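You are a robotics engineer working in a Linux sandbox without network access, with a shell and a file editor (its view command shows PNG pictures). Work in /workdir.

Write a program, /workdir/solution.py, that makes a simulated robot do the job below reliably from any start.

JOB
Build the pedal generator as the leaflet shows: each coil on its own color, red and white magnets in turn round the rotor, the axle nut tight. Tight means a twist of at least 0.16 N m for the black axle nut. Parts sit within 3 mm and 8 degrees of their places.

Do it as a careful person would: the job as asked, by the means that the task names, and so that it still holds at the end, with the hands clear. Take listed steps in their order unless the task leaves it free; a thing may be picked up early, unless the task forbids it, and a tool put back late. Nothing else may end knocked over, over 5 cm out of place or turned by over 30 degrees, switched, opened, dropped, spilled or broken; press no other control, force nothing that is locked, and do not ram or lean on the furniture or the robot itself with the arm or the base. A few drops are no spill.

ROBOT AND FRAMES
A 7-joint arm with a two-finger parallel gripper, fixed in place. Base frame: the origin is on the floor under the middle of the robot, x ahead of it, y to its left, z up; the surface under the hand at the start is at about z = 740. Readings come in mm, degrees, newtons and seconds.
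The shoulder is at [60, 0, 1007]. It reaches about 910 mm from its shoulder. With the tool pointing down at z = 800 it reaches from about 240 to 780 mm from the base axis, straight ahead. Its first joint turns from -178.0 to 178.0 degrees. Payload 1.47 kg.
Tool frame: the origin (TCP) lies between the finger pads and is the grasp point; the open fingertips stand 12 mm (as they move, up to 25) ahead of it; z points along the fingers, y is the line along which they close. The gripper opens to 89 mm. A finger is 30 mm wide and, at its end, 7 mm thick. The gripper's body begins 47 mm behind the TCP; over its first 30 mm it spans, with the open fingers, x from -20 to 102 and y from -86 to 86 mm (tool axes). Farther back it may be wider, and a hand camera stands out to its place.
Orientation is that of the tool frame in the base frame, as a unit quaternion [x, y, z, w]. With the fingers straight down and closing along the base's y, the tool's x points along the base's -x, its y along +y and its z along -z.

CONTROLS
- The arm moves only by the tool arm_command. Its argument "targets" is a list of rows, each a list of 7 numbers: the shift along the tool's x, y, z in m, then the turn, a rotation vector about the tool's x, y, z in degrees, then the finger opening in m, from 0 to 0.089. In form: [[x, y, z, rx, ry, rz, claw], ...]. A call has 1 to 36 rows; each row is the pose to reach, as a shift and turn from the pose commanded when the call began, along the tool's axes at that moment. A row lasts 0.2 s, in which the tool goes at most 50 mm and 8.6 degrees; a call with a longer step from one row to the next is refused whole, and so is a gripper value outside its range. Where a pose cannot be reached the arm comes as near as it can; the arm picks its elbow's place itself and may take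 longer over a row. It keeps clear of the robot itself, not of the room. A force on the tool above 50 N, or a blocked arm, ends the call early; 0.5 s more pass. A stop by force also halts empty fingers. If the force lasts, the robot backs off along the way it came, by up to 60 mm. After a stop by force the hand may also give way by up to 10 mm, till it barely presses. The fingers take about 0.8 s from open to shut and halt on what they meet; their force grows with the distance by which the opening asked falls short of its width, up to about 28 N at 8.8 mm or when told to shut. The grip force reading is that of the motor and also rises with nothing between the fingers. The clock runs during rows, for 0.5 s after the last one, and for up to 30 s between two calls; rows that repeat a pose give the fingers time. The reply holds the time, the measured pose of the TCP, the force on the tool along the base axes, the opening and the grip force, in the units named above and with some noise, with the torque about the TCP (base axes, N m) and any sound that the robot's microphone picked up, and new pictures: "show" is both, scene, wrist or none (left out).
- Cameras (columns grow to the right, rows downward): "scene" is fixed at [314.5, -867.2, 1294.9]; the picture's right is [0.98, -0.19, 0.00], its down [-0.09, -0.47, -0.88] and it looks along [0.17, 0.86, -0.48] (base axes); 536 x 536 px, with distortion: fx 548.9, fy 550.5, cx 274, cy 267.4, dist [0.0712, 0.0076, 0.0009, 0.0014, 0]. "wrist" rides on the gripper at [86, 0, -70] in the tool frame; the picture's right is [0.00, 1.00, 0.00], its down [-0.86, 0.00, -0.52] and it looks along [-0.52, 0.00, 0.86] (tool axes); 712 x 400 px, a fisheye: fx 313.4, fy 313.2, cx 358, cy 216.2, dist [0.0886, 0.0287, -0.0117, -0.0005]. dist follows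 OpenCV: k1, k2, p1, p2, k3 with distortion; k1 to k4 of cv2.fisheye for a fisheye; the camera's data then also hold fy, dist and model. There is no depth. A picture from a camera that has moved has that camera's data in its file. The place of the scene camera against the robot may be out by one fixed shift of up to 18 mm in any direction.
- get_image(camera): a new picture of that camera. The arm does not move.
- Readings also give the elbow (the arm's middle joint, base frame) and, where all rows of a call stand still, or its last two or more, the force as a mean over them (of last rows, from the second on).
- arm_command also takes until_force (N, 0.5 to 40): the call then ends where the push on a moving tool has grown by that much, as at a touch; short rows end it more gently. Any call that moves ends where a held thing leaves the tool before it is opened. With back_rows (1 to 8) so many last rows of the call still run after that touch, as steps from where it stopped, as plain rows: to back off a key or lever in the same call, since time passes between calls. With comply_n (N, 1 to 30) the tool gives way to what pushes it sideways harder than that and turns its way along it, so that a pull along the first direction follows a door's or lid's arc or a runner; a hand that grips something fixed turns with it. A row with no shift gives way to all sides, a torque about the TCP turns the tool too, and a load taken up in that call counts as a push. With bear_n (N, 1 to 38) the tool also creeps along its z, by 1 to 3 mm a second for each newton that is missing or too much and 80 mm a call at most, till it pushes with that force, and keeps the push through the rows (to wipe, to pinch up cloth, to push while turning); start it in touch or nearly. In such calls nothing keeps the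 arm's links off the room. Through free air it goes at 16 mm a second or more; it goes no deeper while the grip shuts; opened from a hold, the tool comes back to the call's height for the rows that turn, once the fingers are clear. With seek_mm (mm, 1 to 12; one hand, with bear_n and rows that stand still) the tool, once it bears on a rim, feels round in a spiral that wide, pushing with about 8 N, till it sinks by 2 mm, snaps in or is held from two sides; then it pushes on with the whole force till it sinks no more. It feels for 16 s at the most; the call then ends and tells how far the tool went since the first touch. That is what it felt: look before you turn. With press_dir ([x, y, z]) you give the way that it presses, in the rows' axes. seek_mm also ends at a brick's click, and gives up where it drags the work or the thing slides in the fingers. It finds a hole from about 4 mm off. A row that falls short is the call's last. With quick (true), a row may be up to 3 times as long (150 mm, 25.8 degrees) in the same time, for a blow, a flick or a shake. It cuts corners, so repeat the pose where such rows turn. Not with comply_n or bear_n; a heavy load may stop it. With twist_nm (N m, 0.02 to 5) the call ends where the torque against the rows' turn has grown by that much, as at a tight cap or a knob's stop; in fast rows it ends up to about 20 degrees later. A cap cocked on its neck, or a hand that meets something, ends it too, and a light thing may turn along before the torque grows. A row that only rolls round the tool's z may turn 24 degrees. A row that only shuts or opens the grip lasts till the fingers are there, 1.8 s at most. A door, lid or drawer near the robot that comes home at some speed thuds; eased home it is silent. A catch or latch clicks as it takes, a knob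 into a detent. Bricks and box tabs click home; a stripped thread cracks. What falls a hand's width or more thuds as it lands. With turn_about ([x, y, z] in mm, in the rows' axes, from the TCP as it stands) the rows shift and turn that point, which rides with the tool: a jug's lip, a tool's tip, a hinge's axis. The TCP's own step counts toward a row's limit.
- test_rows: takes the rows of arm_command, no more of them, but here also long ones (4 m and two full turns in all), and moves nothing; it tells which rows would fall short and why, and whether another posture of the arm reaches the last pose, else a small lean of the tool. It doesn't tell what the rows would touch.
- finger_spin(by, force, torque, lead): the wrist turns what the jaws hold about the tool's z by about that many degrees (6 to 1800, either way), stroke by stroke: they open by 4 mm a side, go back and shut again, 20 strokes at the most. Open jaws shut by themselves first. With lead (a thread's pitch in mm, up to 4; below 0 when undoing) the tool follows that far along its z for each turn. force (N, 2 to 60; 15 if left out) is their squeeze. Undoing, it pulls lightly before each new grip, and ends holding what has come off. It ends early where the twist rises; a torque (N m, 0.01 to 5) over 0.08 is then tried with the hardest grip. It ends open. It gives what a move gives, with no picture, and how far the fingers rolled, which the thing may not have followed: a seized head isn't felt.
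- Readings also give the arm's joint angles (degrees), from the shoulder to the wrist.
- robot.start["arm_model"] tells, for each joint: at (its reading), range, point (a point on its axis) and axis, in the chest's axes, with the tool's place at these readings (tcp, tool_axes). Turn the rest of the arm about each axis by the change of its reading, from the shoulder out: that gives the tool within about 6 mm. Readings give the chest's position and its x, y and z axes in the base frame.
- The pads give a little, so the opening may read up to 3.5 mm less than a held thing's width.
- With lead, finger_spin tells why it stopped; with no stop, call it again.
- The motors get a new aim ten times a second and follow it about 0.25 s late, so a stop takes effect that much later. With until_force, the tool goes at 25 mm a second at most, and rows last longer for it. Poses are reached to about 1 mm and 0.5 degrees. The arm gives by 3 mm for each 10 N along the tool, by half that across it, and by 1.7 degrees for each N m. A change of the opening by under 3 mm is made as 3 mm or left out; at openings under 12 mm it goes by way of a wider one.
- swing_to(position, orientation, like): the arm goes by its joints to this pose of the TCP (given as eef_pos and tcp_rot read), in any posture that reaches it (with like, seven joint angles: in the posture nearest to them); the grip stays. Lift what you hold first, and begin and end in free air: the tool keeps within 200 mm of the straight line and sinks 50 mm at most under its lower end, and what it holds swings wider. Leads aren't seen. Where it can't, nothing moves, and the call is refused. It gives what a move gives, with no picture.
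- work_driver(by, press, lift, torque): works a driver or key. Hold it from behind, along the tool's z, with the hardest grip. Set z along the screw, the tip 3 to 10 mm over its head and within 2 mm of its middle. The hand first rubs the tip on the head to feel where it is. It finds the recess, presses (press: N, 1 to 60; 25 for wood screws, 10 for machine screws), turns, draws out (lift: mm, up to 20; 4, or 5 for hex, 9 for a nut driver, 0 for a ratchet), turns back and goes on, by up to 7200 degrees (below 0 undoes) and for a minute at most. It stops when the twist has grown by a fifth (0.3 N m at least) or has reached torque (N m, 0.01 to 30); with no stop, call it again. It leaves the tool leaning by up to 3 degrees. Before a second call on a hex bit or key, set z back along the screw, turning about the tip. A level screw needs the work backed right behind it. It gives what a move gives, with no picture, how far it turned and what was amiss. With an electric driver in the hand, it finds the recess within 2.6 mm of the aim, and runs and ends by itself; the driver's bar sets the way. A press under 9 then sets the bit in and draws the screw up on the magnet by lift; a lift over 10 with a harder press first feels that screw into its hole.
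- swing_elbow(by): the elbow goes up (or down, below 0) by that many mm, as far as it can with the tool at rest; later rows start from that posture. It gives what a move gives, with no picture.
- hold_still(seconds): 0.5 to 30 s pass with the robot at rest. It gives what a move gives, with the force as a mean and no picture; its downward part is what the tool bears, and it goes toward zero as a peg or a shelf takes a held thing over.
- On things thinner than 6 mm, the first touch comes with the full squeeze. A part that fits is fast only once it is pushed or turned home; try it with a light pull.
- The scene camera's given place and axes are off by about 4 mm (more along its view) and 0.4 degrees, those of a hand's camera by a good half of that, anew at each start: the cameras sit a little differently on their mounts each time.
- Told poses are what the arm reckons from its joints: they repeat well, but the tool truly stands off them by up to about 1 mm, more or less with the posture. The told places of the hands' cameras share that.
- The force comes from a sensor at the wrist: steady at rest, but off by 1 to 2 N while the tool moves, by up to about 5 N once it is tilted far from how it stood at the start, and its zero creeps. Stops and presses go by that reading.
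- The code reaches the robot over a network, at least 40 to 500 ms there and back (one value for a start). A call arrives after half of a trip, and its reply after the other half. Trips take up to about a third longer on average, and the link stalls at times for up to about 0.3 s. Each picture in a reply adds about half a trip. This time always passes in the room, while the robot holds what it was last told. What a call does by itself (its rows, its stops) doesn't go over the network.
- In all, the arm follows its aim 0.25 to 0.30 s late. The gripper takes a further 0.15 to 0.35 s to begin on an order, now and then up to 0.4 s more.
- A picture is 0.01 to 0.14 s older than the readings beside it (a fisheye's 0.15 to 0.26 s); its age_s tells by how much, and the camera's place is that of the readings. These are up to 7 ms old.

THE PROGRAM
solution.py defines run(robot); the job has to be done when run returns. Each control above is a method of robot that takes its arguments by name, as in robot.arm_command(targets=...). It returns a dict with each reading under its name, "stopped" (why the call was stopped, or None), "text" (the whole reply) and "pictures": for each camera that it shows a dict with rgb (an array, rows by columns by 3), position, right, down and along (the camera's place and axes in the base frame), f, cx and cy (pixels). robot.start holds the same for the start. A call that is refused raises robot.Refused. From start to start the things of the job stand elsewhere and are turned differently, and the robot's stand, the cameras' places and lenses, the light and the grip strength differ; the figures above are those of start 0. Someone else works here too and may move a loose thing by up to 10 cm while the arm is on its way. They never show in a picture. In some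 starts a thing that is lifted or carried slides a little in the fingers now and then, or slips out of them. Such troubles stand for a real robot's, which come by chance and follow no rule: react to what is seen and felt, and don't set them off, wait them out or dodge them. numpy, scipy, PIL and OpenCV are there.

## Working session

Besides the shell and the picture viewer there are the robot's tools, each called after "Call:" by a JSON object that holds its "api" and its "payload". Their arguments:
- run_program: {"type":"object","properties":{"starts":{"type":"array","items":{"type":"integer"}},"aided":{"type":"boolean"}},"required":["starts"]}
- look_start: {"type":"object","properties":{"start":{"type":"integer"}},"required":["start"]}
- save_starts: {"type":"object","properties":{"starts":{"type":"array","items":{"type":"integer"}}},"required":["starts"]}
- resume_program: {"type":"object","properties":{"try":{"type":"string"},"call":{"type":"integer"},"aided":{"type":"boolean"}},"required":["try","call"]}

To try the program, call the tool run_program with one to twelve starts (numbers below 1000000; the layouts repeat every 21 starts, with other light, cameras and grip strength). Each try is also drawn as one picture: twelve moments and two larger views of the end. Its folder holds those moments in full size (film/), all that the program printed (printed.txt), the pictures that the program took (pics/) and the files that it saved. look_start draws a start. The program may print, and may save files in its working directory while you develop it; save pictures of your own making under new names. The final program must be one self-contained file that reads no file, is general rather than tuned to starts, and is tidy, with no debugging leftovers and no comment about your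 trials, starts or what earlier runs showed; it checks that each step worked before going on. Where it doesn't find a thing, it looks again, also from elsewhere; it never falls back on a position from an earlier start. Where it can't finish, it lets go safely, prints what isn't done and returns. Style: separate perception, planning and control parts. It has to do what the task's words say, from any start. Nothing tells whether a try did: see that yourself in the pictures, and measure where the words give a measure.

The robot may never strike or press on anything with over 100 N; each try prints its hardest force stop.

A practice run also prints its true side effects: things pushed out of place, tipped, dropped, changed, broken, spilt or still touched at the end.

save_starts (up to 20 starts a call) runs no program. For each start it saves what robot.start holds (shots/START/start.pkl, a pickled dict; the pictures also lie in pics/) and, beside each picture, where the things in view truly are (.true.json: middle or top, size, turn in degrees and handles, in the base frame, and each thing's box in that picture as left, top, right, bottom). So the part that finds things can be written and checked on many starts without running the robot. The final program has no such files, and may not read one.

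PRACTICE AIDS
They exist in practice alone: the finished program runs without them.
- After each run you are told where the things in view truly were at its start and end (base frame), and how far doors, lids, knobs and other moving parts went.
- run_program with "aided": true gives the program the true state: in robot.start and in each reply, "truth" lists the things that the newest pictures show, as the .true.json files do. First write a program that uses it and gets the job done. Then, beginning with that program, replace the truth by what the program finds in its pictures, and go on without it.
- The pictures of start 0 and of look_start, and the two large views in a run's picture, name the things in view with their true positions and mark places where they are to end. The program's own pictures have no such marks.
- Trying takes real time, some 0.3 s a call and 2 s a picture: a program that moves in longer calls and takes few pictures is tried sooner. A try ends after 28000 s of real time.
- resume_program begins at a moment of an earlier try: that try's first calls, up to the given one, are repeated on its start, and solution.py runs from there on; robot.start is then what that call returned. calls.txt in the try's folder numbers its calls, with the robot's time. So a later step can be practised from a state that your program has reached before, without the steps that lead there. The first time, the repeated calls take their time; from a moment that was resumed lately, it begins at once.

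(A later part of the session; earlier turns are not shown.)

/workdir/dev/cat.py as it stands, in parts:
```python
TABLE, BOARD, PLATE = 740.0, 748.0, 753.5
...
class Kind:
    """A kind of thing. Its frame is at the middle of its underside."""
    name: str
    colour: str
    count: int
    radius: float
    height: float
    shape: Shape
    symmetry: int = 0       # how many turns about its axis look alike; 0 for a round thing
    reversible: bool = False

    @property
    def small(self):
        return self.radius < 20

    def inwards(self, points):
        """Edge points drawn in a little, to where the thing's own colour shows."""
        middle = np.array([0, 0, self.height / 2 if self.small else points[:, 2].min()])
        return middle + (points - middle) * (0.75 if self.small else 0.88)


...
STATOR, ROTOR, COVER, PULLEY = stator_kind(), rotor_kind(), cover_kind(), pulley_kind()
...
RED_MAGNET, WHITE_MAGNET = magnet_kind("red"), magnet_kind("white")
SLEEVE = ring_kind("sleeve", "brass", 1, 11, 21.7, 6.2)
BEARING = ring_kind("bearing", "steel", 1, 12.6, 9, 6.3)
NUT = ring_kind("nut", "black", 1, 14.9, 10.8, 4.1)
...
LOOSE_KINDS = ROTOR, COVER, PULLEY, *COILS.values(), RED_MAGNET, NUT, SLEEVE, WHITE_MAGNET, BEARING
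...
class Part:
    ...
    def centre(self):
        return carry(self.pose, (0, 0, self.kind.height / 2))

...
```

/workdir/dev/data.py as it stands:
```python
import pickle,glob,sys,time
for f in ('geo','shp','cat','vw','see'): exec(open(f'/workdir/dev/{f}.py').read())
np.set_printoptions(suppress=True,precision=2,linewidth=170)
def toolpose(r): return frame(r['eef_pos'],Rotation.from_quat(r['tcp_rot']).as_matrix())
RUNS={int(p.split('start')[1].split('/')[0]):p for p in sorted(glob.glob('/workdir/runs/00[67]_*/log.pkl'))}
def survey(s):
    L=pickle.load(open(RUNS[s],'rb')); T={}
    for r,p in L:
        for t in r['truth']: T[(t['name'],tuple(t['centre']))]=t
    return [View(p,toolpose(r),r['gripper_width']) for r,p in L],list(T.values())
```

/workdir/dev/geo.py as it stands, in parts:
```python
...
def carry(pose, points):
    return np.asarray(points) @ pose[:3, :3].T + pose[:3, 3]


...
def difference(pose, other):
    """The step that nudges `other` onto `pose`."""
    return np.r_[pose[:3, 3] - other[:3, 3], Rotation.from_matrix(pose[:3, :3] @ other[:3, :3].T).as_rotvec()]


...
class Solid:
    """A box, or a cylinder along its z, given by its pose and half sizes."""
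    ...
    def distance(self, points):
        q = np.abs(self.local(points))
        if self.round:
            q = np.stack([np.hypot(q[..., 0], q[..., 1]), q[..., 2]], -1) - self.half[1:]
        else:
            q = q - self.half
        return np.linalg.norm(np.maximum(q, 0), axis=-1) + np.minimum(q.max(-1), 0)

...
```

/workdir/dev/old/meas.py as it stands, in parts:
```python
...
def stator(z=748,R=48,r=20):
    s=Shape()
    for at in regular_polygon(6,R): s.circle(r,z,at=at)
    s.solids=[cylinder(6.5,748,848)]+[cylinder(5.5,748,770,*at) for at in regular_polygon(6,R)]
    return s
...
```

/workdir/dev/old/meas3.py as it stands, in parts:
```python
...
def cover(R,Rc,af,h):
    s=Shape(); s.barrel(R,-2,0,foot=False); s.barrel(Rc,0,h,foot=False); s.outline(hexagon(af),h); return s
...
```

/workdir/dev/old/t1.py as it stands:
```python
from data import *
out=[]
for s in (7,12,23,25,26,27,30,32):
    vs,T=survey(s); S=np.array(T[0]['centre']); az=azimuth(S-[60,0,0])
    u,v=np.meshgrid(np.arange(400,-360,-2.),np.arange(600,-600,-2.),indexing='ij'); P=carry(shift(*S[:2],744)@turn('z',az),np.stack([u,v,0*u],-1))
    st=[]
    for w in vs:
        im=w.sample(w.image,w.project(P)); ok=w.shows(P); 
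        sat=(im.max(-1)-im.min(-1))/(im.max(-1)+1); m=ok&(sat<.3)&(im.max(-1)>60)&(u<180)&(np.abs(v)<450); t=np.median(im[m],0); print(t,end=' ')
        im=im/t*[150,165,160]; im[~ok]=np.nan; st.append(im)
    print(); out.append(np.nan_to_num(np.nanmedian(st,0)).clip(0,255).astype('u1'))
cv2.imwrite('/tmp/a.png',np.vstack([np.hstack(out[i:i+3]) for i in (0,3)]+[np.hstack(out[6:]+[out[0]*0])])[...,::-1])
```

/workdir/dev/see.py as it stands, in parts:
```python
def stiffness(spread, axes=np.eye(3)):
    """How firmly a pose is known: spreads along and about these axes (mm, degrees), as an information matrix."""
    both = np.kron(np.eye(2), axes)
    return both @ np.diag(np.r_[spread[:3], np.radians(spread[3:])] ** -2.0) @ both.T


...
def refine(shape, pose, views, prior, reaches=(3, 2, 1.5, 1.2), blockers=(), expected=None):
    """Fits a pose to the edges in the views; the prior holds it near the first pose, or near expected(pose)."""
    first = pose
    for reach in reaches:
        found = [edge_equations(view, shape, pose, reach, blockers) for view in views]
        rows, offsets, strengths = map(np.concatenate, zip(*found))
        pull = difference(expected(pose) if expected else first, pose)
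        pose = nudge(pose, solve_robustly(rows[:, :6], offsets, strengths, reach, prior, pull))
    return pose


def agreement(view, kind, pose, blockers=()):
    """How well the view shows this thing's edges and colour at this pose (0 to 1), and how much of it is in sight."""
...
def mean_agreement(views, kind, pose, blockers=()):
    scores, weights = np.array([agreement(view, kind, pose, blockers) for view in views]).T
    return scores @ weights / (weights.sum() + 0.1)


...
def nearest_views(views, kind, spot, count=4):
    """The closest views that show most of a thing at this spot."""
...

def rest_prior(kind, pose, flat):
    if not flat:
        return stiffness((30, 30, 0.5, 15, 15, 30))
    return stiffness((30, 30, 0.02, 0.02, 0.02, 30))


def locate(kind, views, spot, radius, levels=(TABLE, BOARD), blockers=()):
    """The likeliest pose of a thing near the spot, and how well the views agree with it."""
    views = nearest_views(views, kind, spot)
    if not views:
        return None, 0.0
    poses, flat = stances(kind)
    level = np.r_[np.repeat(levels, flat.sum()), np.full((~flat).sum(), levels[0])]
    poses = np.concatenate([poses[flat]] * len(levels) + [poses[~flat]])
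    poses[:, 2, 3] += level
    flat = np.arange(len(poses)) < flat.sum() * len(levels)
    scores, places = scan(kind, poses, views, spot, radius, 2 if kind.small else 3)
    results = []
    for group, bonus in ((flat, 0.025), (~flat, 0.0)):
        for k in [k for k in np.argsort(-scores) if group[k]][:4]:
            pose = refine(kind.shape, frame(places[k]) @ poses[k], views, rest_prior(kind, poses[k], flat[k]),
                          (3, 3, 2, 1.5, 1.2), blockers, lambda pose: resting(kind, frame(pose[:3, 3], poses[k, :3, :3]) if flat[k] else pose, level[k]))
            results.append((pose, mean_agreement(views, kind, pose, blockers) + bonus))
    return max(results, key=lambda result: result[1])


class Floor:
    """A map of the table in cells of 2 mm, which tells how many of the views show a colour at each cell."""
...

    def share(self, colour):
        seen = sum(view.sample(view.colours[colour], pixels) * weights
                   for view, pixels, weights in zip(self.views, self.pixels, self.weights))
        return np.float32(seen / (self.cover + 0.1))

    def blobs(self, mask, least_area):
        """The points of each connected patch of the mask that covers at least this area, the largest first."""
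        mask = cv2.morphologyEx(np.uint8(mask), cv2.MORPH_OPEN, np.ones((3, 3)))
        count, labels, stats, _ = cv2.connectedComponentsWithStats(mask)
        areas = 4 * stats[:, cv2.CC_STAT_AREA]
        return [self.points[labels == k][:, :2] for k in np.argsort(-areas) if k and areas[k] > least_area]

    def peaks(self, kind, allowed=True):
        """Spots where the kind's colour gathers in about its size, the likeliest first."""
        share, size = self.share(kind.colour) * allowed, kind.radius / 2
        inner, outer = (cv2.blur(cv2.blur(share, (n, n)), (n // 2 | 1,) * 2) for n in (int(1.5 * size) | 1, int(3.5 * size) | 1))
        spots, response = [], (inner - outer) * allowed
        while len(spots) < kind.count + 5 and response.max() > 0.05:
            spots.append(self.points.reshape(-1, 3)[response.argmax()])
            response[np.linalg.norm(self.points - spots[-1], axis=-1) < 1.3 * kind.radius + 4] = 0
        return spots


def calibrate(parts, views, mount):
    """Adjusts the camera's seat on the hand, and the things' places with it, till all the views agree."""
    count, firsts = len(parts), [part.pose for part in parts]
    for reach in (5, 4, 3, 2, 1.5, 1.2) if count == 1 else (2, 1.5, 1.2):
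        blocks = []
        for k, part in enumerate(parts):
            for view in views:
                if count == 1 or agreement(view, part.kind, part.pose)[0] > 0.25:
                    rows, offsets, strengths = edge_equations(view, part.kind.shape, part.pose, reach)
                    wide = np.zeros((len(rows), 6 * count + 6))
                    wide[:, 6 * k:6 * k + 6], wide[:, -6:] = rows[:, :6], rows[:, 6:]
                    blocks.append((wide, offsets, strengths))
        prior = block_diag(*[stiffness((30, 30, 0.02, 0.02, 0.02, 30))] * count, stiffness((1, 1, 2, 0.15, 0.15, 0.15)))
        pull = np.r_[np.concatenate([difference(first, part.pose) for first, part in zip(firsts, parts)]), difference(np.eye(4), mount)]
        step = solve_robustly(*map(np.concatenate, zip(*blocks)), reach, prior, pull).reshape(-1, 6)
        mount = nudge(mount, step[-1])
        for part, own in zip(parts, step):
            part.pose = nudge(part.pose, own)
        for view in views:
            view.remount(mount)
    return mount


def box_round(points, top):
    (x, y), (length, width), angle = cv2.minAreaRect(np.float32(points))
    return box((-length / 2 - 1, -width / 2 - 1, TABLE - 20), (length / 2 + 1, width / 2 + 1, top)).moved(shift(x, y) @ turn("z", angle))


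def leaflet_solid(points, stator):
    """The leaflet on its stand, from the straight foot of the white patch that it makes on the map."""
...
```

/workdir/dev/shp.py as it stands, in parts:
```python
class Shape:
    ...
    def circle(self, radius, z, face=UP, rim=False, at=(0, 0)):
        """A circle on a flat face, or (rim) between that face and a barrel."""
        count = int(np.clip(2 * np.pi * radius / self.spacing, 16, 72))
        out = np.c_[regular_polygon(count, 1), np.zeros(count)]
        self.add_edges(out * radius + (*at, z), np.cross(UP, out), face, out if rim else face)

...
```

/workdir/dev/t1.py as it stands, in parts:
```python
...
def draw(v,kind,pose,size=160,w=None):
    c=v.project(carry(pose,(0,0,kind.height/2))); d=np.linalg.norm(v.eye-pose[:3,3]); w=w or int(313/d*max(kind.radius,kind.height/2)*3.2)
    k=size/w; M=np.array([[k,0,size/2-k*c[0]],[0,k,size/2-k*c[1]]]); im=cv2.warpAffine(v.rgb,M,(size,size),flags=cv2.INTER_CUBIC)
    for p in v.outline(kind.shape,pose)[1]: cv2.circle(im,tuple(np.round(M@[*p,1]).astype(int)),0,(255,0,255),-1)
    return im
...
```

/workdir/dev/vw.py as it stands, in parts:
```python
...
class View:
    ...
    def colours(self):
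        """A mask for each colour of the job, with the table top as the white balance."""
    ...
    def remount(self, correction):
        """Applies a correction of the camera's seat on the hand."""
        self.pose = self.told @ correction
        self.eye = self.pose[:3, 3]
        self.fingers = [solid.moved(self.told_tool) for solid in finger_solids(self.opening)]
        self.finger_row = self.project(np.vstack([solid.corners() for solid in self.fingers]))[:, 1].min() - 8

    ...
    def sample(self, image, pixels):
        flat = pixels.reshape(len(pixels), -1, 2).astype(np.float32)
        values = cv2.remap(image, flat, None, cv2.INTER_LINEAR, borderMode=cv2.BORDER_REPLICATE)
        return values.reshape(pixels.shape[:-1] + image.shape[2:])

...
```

View /tmp/a.png

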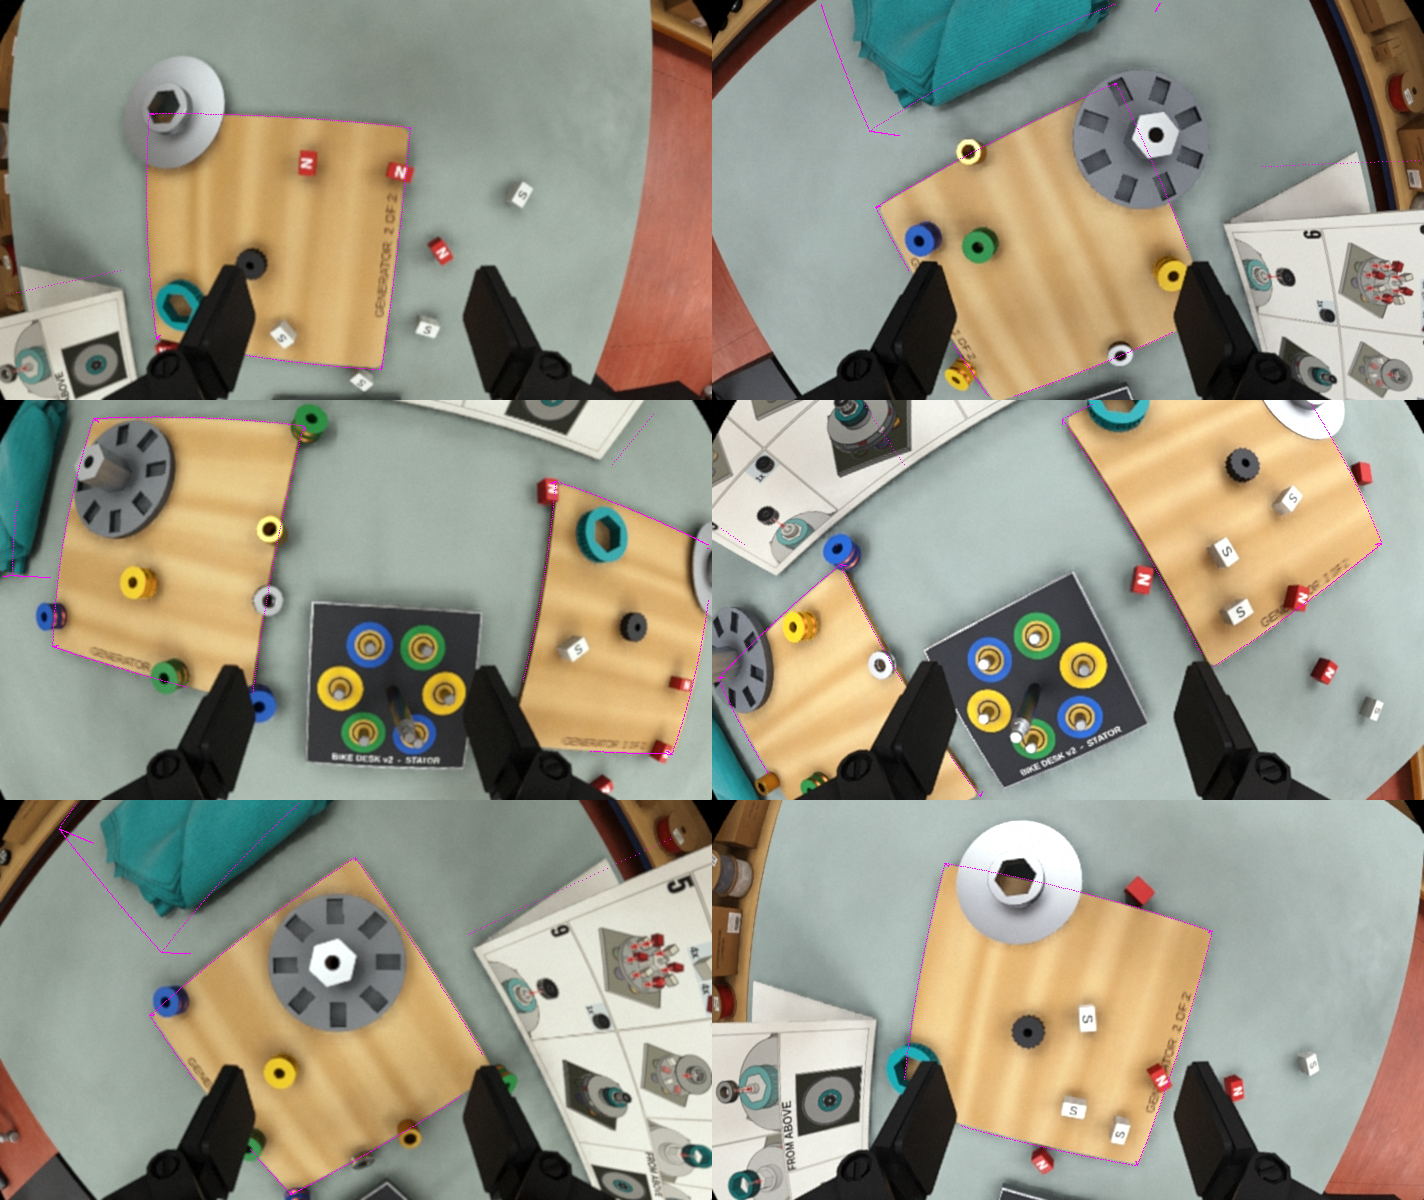

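```bash
cd /workdir/dev
python3 - <<'E'
s=open('see.py').read()
s=s.replace("stiffness((1, 1, 2, 0.15, 0.15, 0.15))","stiffness((1, 1, 3, 0.15, 0.15, 0.15))")
s=s.replace('''    def share(self, colour):
        seen = sum(view.sample(view.colours[colour], pixels) * weights
                   for view, pixels, weights in zip(self.views, self.pixels, self.weights))
        return np.float32(seen / (self.cover + 0.1))
''','''    def share(self, colour):
        seen = sum(view.sample(view.colours[colour], pixels) * weights
                   for view, pixels, weights in zip(self.views, self.pixels, self.weights))
        return np.float32(seen / (self.cover + 0.1))

    def outside(self, solids, margin):
        free = np.ones(self.cover.shape, bool)
        for solid in solids:
            near = np.abs(self.points[..., :2] - solid.pose[:2, 3]).max(-1) < np.linalg.norm(solid.half) + margin
            free[near] &= solid.distance(self.points[near]) > margin
        return free
''')
s=s.replace('''            response[np.linalg.norm(self.points - spots[-1], axis=-1) < 1.3 * kind.radius + 4] = 0
''','''            cv2.circle(response, np.unravel_index(response.argmax(), response.shape)[::-1], int(0.65 * kind.radius) + 3, 0, -1)
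''').replace("spots, response = [], (inner - outer) * allowed","spots, response = [], np.float32((inner - outer) * allowed)")
s=s.replace("def locate(kind, views, spot, radius, levels=(TABLE, BOARD), blockers=()):","def locate(kind, views, spot, radius, levels=(TABLE, BOARD), blockers=(), doubt=lambda part: 0.0):")
s=s.replace("mean_agreement(views, kind, pose, blockers) + bonus))","mean_agreement(views, kind, pose, blockers) + bonus - doubt(Part(kind, pose))))")
s+='''

class Scene:
    """What is known of the table: the views taken, the parts found and what stands in the way."""

    def __init__(self):
        self.views, self.mount = [], np.eye(4)
        self.stator, self.parts, self.boards, self.fixtures = None, [], [], []
        self.table_edge = None

    def add(self, view):
        view.remount(self.mount)
        self.views.append(view)

    def of_kind(self, kind):
        return [part for part in self.parts if part.kind is kind]

    def solids(self, without=()):
        own = [solid for part in (self.stator, *self.parts) if part not in without for solid in part.solids]
        return own + self.boards + self.fixtures

    def blockers(self, part, spot):
        """The solids of other parts that could hide something at this spot."""
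        return [solid for other in (self.stator, *self.parts) if other is not part
                and np.linalg.norm(other.centre - spot) < other.kind.radius + 90 for solid in other.solids]

    def find_stator(self, views, low, high):
        spots = Floor(views, low, high, PLATE).peaks(STATOR)[:3]
        return max([(None, 0.0)] + [locate(STATOR, views, spot, 27, (TABLE,)) for spot in spots], key=lambda found: found[1])

    def map_table(self):
        """Finds the boards, the cloth, the leaflet and the edge of the table in all the views."""
        floor = Floor(self.views, *WORKSPACE, BOARD - 2)
        wood, table = floor.share("wood"), floor.share("table")
        self.table_edge = cv2.convexHull(np.float32(floor.blobs(wood + table > 0.6, 0)[0]))
        inside = self.on_table(floor)
        self.boards = [box_round(points, BOARD) for points in floor.blobs(inside & (wood > 0.6), 12000)]
        self.fixtures = [box_round(points, TABLE + 50) for points in floor.blobs(floor.share("teal") > 0.6, 5000)]
        beyond = np.linalg.norm(floor.points - (0, 0, TABLE), axis=-1) > np.hypot(*self.stator.centre[:2]) + 100
        paper = cv2.morphologyEx(np.uint8(beyond & (floor.share("white") > 0.4)), cv2.MORPH_CLOSE, np.ones((5, 5)))
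        ahead = [points for points in floor.blobs(paper, 5000) if np.ptp(points, axis=0).max() > 180]
        self.fixtures += [leaflet_solid(points, self.stator.centre) for points in ahead[:1]]

    def on_table(self, floor):
        corners = np.int32((self.table_edge[:, 0] - floor.low)[:, ::-1] / 2)
        return cv2.erode(cv2.fillConvexPoly(np.zeros(floor.cover.shape, np.uint8), corners, 1), np.ones((7, 7))) > 0

    def rest_doubt(self, part):
        """How unlikely it is that a part rests like this, given where the boards are."""
        inset = -min([99.0] + [Solid(board.pose, (*board.half[:2], 500)).distance(part.centre) for board in self.boards])
        points = carry(part.pose, part.kind.shape.edges[:, 0])
        low = points[:, 2].min()
        if abs(low - BOARD) < 1:
            return 0.15 * (inset < -3)
        if (points[:, 2] < low + 0.1).sum() > 5 and np.abs(part.pose[2, :3]).max() > 0.999:
            return 0.15 * (inset > 0)
        return 0.1 * (inset > 5 or inset < -part.kind.radius - 8)

    def find(self, kind, floor):
        """Adds the parts of this kind that are still unknown and that the map's views show."""
        allowed = self.on_table(floor) & floor.outside([s for s in self.solids() if s not in self.boards], 4)
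        found = []
        for spot in floor.peaks(kind, allowed):
            if sum(score > SURE for _, score in found) >= kind.count - len(self.of_kind(kind)):
                break
            found.append(locate(kind, floor.views, spot, 12 if kind.small else 18,
                                blockers=self.blockers(None, spot), doubt=self.rest_doubt))
        for pose, score in sorted(found, key=lambda one: -one[1]):
            if score > LIKELY and len(self.of_kind(kind)) < kind.count:
                part = Part(kind, pose)
                if all(np.linalg.norm(part.centre - other.centre) > 13 for other in self.parts):
                    self.parts.append(part); part.score = score

    def find_parts(self, views, low, high):
        floor = Floor(views, low, high, BOARD + 8)
        for kind in LOOSE_KINDS:
            if len(self.of_kind(kind)) < kind.count:
                self.find(kind, floor)
'''
s='''WORKSPACE = (180, -860), (1000, 620)
SURE, LIKELY = 0.45, 0.3    # agreements at which a thing is taken as found at once, or for want of a better spot


'''+s
s=s.replace("prior = block_diag(*[stiffness((30, 30, 0.02, 0.02, 0.02, 30))] * count,","prior = block_diag(*[rest_prior(part.flat) for part in parts],")
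s=s.replace("def rest_prior(kind, pose, flat):","def rest_prior(flat):").replace("rest_prior(kind, poses[k], flat[k])","rest_prior(flat[k])")
s=s.replace("if (points[:, 2] < low + 0.1).sum() > 5 and np.abs(part.pose[2, :3]).max() > 0.999:","if part.flat:")
open('see.py','w').write(s)
c=open('cat.py').read()
c=c.replace('''    @property
    def solids''','''    @property
    def flat(self):
        """Whether it rests level, on a face or on its side."""
        rise = np.abs(self.pose[2, :3])
        return rise.max() > 0.9995 or (not self.kind.symmetry and rise[2] < 0.02)

    @property
    def solids''')
open('cat.py','w').write(c)
g=open('geo.py').read()
open('geo.py','w').write(g)
E
cat > t2.py <<'E'
from t1 import *
def build(s):
    vs,T=survey(s); sc=Scene(); [sc.add(v) for v in vs]
    pose,_=sc.find_stator(vs,*WORKSPACE); sc.stator=Part(STATOR,pose); sc.mount=calibrate([sc.stator],vs,sc.mount)
    sc.map_table(); sc.find_parts(vs,*WORKSPACE); m0=sc.mount
    sc.mount=calibrate([sc.stator]+sc.parts,vs,sc.mount); sc.dm=difference(sc.mount,m0)*[1,1,1,57,57,57]
    return sc,T
if __name__=='__main__':
  rows=[]
  for s in map(int,sys.argv[1:]):
    t0=time.time(); sc,T=build(s); print(s,len(sc.parts),'%.0fs'%(time.time()-t0),'leaf %.0f'%(sc.fixtures[-1].half[1]*2),len(sc.fixtures),sc.dm,'scores',np.sort([p.score for p in sc.parts])[:4])
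    E=[]
    for t in T[1:]:
        c=np.array(t['centre']); p=min(sc.parts,key=lambda p:np.linalg.norm(p.centre-c)); e=p.centre-c; E.append(e)
        tl=min(p.tilt,180-p.tilt)
        if np.abs(e).max()>1.8 or abs(tl-t['tilt'])>4: print('    ',t['name'],c,t['tilt'],'|',p.kind.name,e,round(tl),'%.2f'%p.score)
    print('     med err',np.median(E,0),np.median(np.abs(E),0))
    r=[draw(nearest_views(sc.views,p.kind,p.centre)[0],p.kind,p.pose,140) for p in sc.parts if p.kind in(COVER,PULLEY,NUT,BEARING,SLEEVE,ROTOR,WHITE_MAGNET)]
    rows.append(np.hstack(r+[0*r[0]]*(10-len(r))))
  cv2.imwrite('/tmp/a%s.png'%sys.argv[1],np.vstack(rows)[...,::-1])
E
(python3 t2.py 7 12 22 23 24 25 > /tmp/o1 2>&1 & python3 t2.py 26 27 29 30 31 32 > /tmp/o2 2>&1; wait); cat /tmp/o1 /tmp/o2
```

```text
7 20 25s leaf 446 2 [-0.79 -0.53  0.45 -0.1   0.17 -0.03] scores [0.37 0.46 0.49 0.5 ]
     med err [ 0.26 -0.63  0.  ] [0.26 0.63 0.15]
12 16 24s leaf 444 2 [ 0.26 -0.28  0.49 -0.06 -0.04  0.03] scores [0.32 0.45 0.48 0.52]
     north magnet [ 106. -756.  747.] 90 | white magnet [78.01 88.68  9.5 ] 0 0.54
     north magnet [  86. -682.  756.] 0 | white magnet [98.01 14.68  0.5 ] 0 0.54
     north magnet [  23. -529.  748.] 0 | white magnet [167.65 -28.41   8.5 ] 0 0.70
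     med err [-0.27  1.18  0.5 ] [0.48 1.19 0.5 ]
22 18 23s leaf 440 2 [ 0.99 -0.18  0.06 -0.04 -0.2   0.01] scores [0.31 0.46 0.51 0.51]
     north magnet [  93. -536.  748.] 0 | white magnet [104.42   2.93   8.5 ] 0 0.62
     north magnet [ 149. -621.  756.] 0 | white magnet [ 71.04 -12.43   0.5 ] 0 0.57
     med err [ 0.95 -0.32  0.25] [0.95 0.37 0.5 ]
23 17 33s leaf 250 1 [-2.18 -1.29 -1.27 -0.04 -0.09 -0.12] scores [0.31 0.31 0.32 0.33]
     green coil [ 654. -457.  755.] 22 | white magnet [ -65.49 -124.2    -2.12] 80 0.34
     north magnet [ 310. -542.  756.] 0 | red magnet [2.16 0.89 2.8 ] 90 0.33
     south magnet [ 263. -449.  748.] 0 | white magnet [-80.89 -59.14   0.5 ] 0 0.32
     north magnet [ 114. -462.  748.] 0 | white magnet [ 68.11 -46.14   0.5 ] 0 0.32
     south magnet [ 171. -429.  748.] 0 | white magnet [ 11.11 -79.14   0.5 ] 0 0.32
     stator plate [ 340. -350.  794.] 0 | sleeve [164.75   8.53 -35.15] 0 0.31
     med err [0.71 0.39 0.  ] [0.85 0.71 0.5 ]
24 19 28s leaf 440 2 [-0.55 -0.36 -0.28 -0.07  0.1   0.14] scores [0.43 0.43 0.44 0.45]
     green coil [539. 368. 755.] 24 | green coil [ 1.91  0.79 -0.46] 24 0.54
     brass axle sleeve [690. 160. 759.] 0 | sleeve [ 3.32  0.37 -0.15] 0 0.46
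     north magnet [ 299. -258.  748.] 0 | red magnet [101.13 -10.85   0.5 ] 0 0.48
     med err [ 1.39  0.18 -0.  ] [1.39 0.37 0.2 ]
25 20 27s leaf 452 2 [ 0.5  -0.32  0.28 -0.04 -0.11  0.15] scores [0.47 0.47 0.49 0.5 ]
     med err [0.51 1.01 0.15] [0.51 1.01 0.15]
26 20 35s leaf 448 2 [ 0.54  1.1  -0.4   0.2  -0.08  0.1 ] scores [0.35 0.38 0.43 0.43]
     yellow coil [555. 135. 758.] 0 | yellow coil [-1.5  -2.06 -0.  ] 0 0.43
     yellow coil [356.  62. 750.] 0 | yellow coil [-1.5  -1.92 -0.  ] 0 0.47
     green coil [475.  89. 758.] 0 | green coil [-1.35 -2.   -0.  ] 0 0.48
     blue coil [501. 253. 758.] 0 | blue coil [-1.05 -2.36 -0.01] 0 0.43
     brass axle sleeve [619.  11. 759.] 0 | sleeve [-1.09 -1.83 -0.15] 0 0.46
     magnet rotor [655. 187. 774.] 0 | rotor [-1.2  -2.06 -0.17] 0 0.45
     north magnet [ 712. -230.  748.] 0 | red magnet [-0.97 -2.26  0.5 ] 0 0.48
     north magnet [ 471. -448.  756.] 0 | red magnet [-0.9  -1.88  0.5 ] 0 0.44
     med err [-1.01 -1.83 -0.  ] [1.01 1.83 0.5 ]
27 20 25s leaf 444 2 [-0.54 -0.75  0.3  -0.13  0.11 -0.04] scores [0.35 0.38 0.46 0.49]
     med err [-0.29  0.52  0.5 ] [0.29 0.52 0.5 ]
29 20 25s leaf 446 2 [ 0.96 -0.21  0.33 -0.04 -0.19 -0.01] scores [0.32 0.43 0.47 0.48]
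     med err [ 0.31  0.35 -0.  ] [0.31 0.35 0.14]
30 20 24s leaf 438 2 [ 1.43 -0.    0.08  0.01 -0.3   0.02] scores [0.35 0.43 0.45 0.47]
     med err [-0.18 -1.13  0.08] [0.39 1.13 0.2 ]
31 20 24s leaf 442 2 [-0.97 -0.07 -0.03 -0.01  0.19 -0.02] scores [0.32 0.42 0.52 0.53]
     med err [-0.98 -0.3   0.  ] [0.98 0.35 0.36]
32 20 37s leaf 445 2 [ 1.69  0.47  0.48  0.12 -0.38 -0.15] scores [0.41 0.43 0.43 0.43]
     north magnet [ 618. -455.  753.] 40 | red magnet [ 0.72  1.89 -0.03] 40 0.43
     med err [-0.26  0.76  0.45] [0.34 0.76 0.45]
Traceback (most recent call last):
  File "/workdir/dev/t2.py", line 18, in <module>
    r=[draw(nearest_views(sc.views,p.kind,p.centre)[0],p.kind,p.pose,140) for p in sc.parts if p.kind in(COVER,PULLEY,NUT,BEARING,SLEEVE,ROTOR,WHITE_MAGNET)]
            ~~~~~~~~~~~~~~~~~~~~~~~~~~~~~~~~~~~~~~~^^^
IndexError: list index out of range
```

```bash
cd /workdir/dev
python3 - <<'E'
s=open('see.py').read()
s=s.replace("WORKSPACE = (180, -860), (1000, 620)","WORKSPACE = (-120, -900), (960, 640)")
s=s.replace('''    for reach in (5, 4, 3, 2, 1.5, 1.2) if count == 1 else (2, 1.5, 1.2):
''','''    for reach in reaches:
''').replace("def calibrate(parts, views, mount):","def calibrate(parts, views, mount, reaches=(2, 1.5, 1.2)):").replace("if count == 1 or agreement(view, part.kind, part.pose)[0] > 0.25:","if reach > 2 or agreement(view, part.kind, part.pose)[0] > LIKELY:")
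s=s.replace("stiffness((1, 1, 3, 0.15, 0.15, 0.15))","25 * stiffness((1.5, 1.5, 4, 0.15, 0.15, 0.15))")
open('see.py','w').write(s)
t=open('t2.py').read()
t=t.replace("calibrate([sc.stator],vs,sc.mount)","calibrate([sc.stator],vs,sc.mount,(5,4,3,2,1.5,1.2))").replace("nearest_views(sc.views,p.kind,p.centre)[0]","(nearest_views(sc.views,p.kind,p.centre)+vs0)[0]").replace("    E=[]","    E=[]; vs0=sc.views")
open('t2.py','w').write(t)
E
(python3 t2.py 7 12 22 23 24 25 > /tmp/o1 2>&1 & python3 t2.py 26 27 29 30 31 32 > /tmp/o2 2>&1; wait); cat /tmp/o1 /tmp/o2; python3 -c "
import cv2,numpy as np
cv2.imwrite('/tmp/a.png',np.vstack([cv2.imread('/tmp/a7.png'),cv2.imread('/tmp/a26.png')]))"
```

```text
7 20 30s leaf 446 2 [-0.28 -0.09  0.56 -0.01  0.12  0.02] scores [0.34 0.37 0.46 0.49]
     med err [ 0.25 -0.62  0.  ] [0.25 0.62 0.15]
12 20 20s leaf 443 2 [ 0.29 -0.11  0.53 -0.04 -0.07 -0.09] scores [0.44 0.46 0.46 0.46]
     north magnet [ 106. -756.  747.] 90 | red magnet [-0.62  1.85 -0.2 ] 90 0.54
     south magnet [ 184. -669.  756.] 0 | white magnet [-0.18  2.    0.5 ] 0 0.46
     north magnet [  86. -682.  756.] 0 | red magnet [0.35 1.92 0.5 ] 0 0.52
     south magnet [ 191. -559.  756.] 0 | white magnet [-0.38  1.91  0.5 ] 0 0.60
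     north magnet [  23. -529.  748.] 0 | red magnet [-0.5   1.86  0.5 ] 0 0.49
     med err [-0.18  1.34  0.  ] [0.21 1.34 0.2 ]
22 20 30s leaf 440 2 [ 0.42 -0.13  0.22 -0.02 -0.1   0.02] scores [0.33 0.44 0.48 0.51]
     med err [ 0.96 -0.38  0.25] [0.96 0.44 0.5 ]
Traceback (most recent call last):
  File "/workdir/dev/t2.py", line 11, in <module>
    t0=time.time(); sc,T=build(s); print(s,len(sc.parts),'%.0fs'%(time.time()-t0),'leaf %.0f'%(sc.fixtures[-1].half[1]*2),len(sc.fixtures),sc.dm,'scores',np.sort([p.score for p in sc.parts])[:4])
                         ~~~~~^^^
  File "/workdir/dev/t2.py", line 4, in build
    pose,_=sc.find_stator(vs,*WORKSPACE); sc.stator=Part(STATOR,pose); sc.mount=calibrate([sc.stator],vs,sc.mount,(5,4,3,2,1.5,1.2))
                                                                                ~~~~~~~~~^^^^^^^^^^^^^^^^^^^^^^^^^^^^^^^^^^^^^^^^^^^
  File "<string>", line 203, in calibrate
TypeError: solve_robustly() missing 3 required positional arguments: 'reach', 'prior', and 'pull'
26 20 36s leaf 446 2 [ 0.11 -0.06 -0.13  0.01 -0.01 -0.04] scores [0.35 0.36 0.38 0.39]
     yellow coil [555. 135. 758.] 0 | yellow coil [-1.42 -2.46 -0.  ] 0 0.39
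     green coil [723.   2. 755.] 23 | green coil [-0.79 -1.91 -0.83] 23 0.44
     green coil [475.  89. 758.] 0 | green coil [-1.02 -2.11 -0.  ] 0 0.45
     blue coil [501. 253. 758.] 0 | blue coil [-1.42 -3.48 -0.  ] 0 0.38
     brass axle sleeve [619.  11. 759.] 0 | sleeve [-1.27 -1.88 -0.15] 0 0.46
     magnet rotor [655. 187. 774.] 0 | rotor [-0.39 -1.46 -3.27] 1 0.36
     north magnet [ 712. -230.  748.] 0 | red magnet [-1.38 -1.84  0.5 ] 0 0.46
     med err [-0.95 -1.46 -0.  ] [0.95 1.46 0.5 ]
27 20 22s leaf 446 2 [-0.58 -0.38  0.45 -0.05  0.16  0.04] scores [0.34 0.44 0.46 0.47]
     med err [-0.31  0.53  0.5 ] [0.31 0.53 0.5 ]
29 20 31s leaf 446 2 [ 0.37 -0.08  0.14 -0.02 -0.07 -0.04] scores [0.38 0.46 0.48 0.5 ]
     med err [ 0.32  0.37 -0.  ] [0.32 0.37 0.14]
Traceback (most recent call last):
  File "/workdir/dev/t2.py", line 11, in <module>
    t0=time.time(); sc,T=build(s); print(s,len(sc.parts),'%.0fs'%(time.time()-t0),'leaf %.0f'%(sc.fixtures[-1].half[1]*2),len(sc.fixtures),sc.dm,'scores',np.sort([p.score for p in sc.parts])[:4])
                         ~~~~~^^^
  File "/workdir/dev/t2.py", line 4, in build
    pose,_=sc.find_stator(vs,*WORKSPACE); sc.stator=Part(STATOR,pose); sc.mount=calibrate([sc.stator],vs,sc.mount,(5,4,3,2,1.5,1.2))
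                                                                                ~~~~~~~~~^^^^^^^^^^^^^^^^^^^^^^^^^^^^^^^^^^^^^^^^^^^
  File "<string>", line 203, in calibrate
TypeError: solve_robustly() missing 3 required positional arguments: 'reach', 'prior', and 'pull'Traceback (most recent call last):
  File "<string>", line 3, in <module>
    cv2.imwrite('/tmp/a.png',np.vstack([cv2.imread('/tmp/a7.png'),cv2.imread('/tmp/a26.png')]))
                             ~~~~~~~~~^^^^^^^^^^^^^^^^^^^^^^^^^^^^^^^^^^^^^^^^^^^^^^^^^^^^^^^^
    return _nx.concatenate(arrs, 0, dtype=dtype, casting=casting)
           ~~~~~~~~~~~~~~~^^^^^^^^^^^^^^^^^^^^^^^^^^^^^^^^^^^^^^^
ValueError: all the input array dimensions except for the concatenation axis must match exactly, but along dimension 1, the array at index 0 has size 1400 and the array at index 1 has size 712
```

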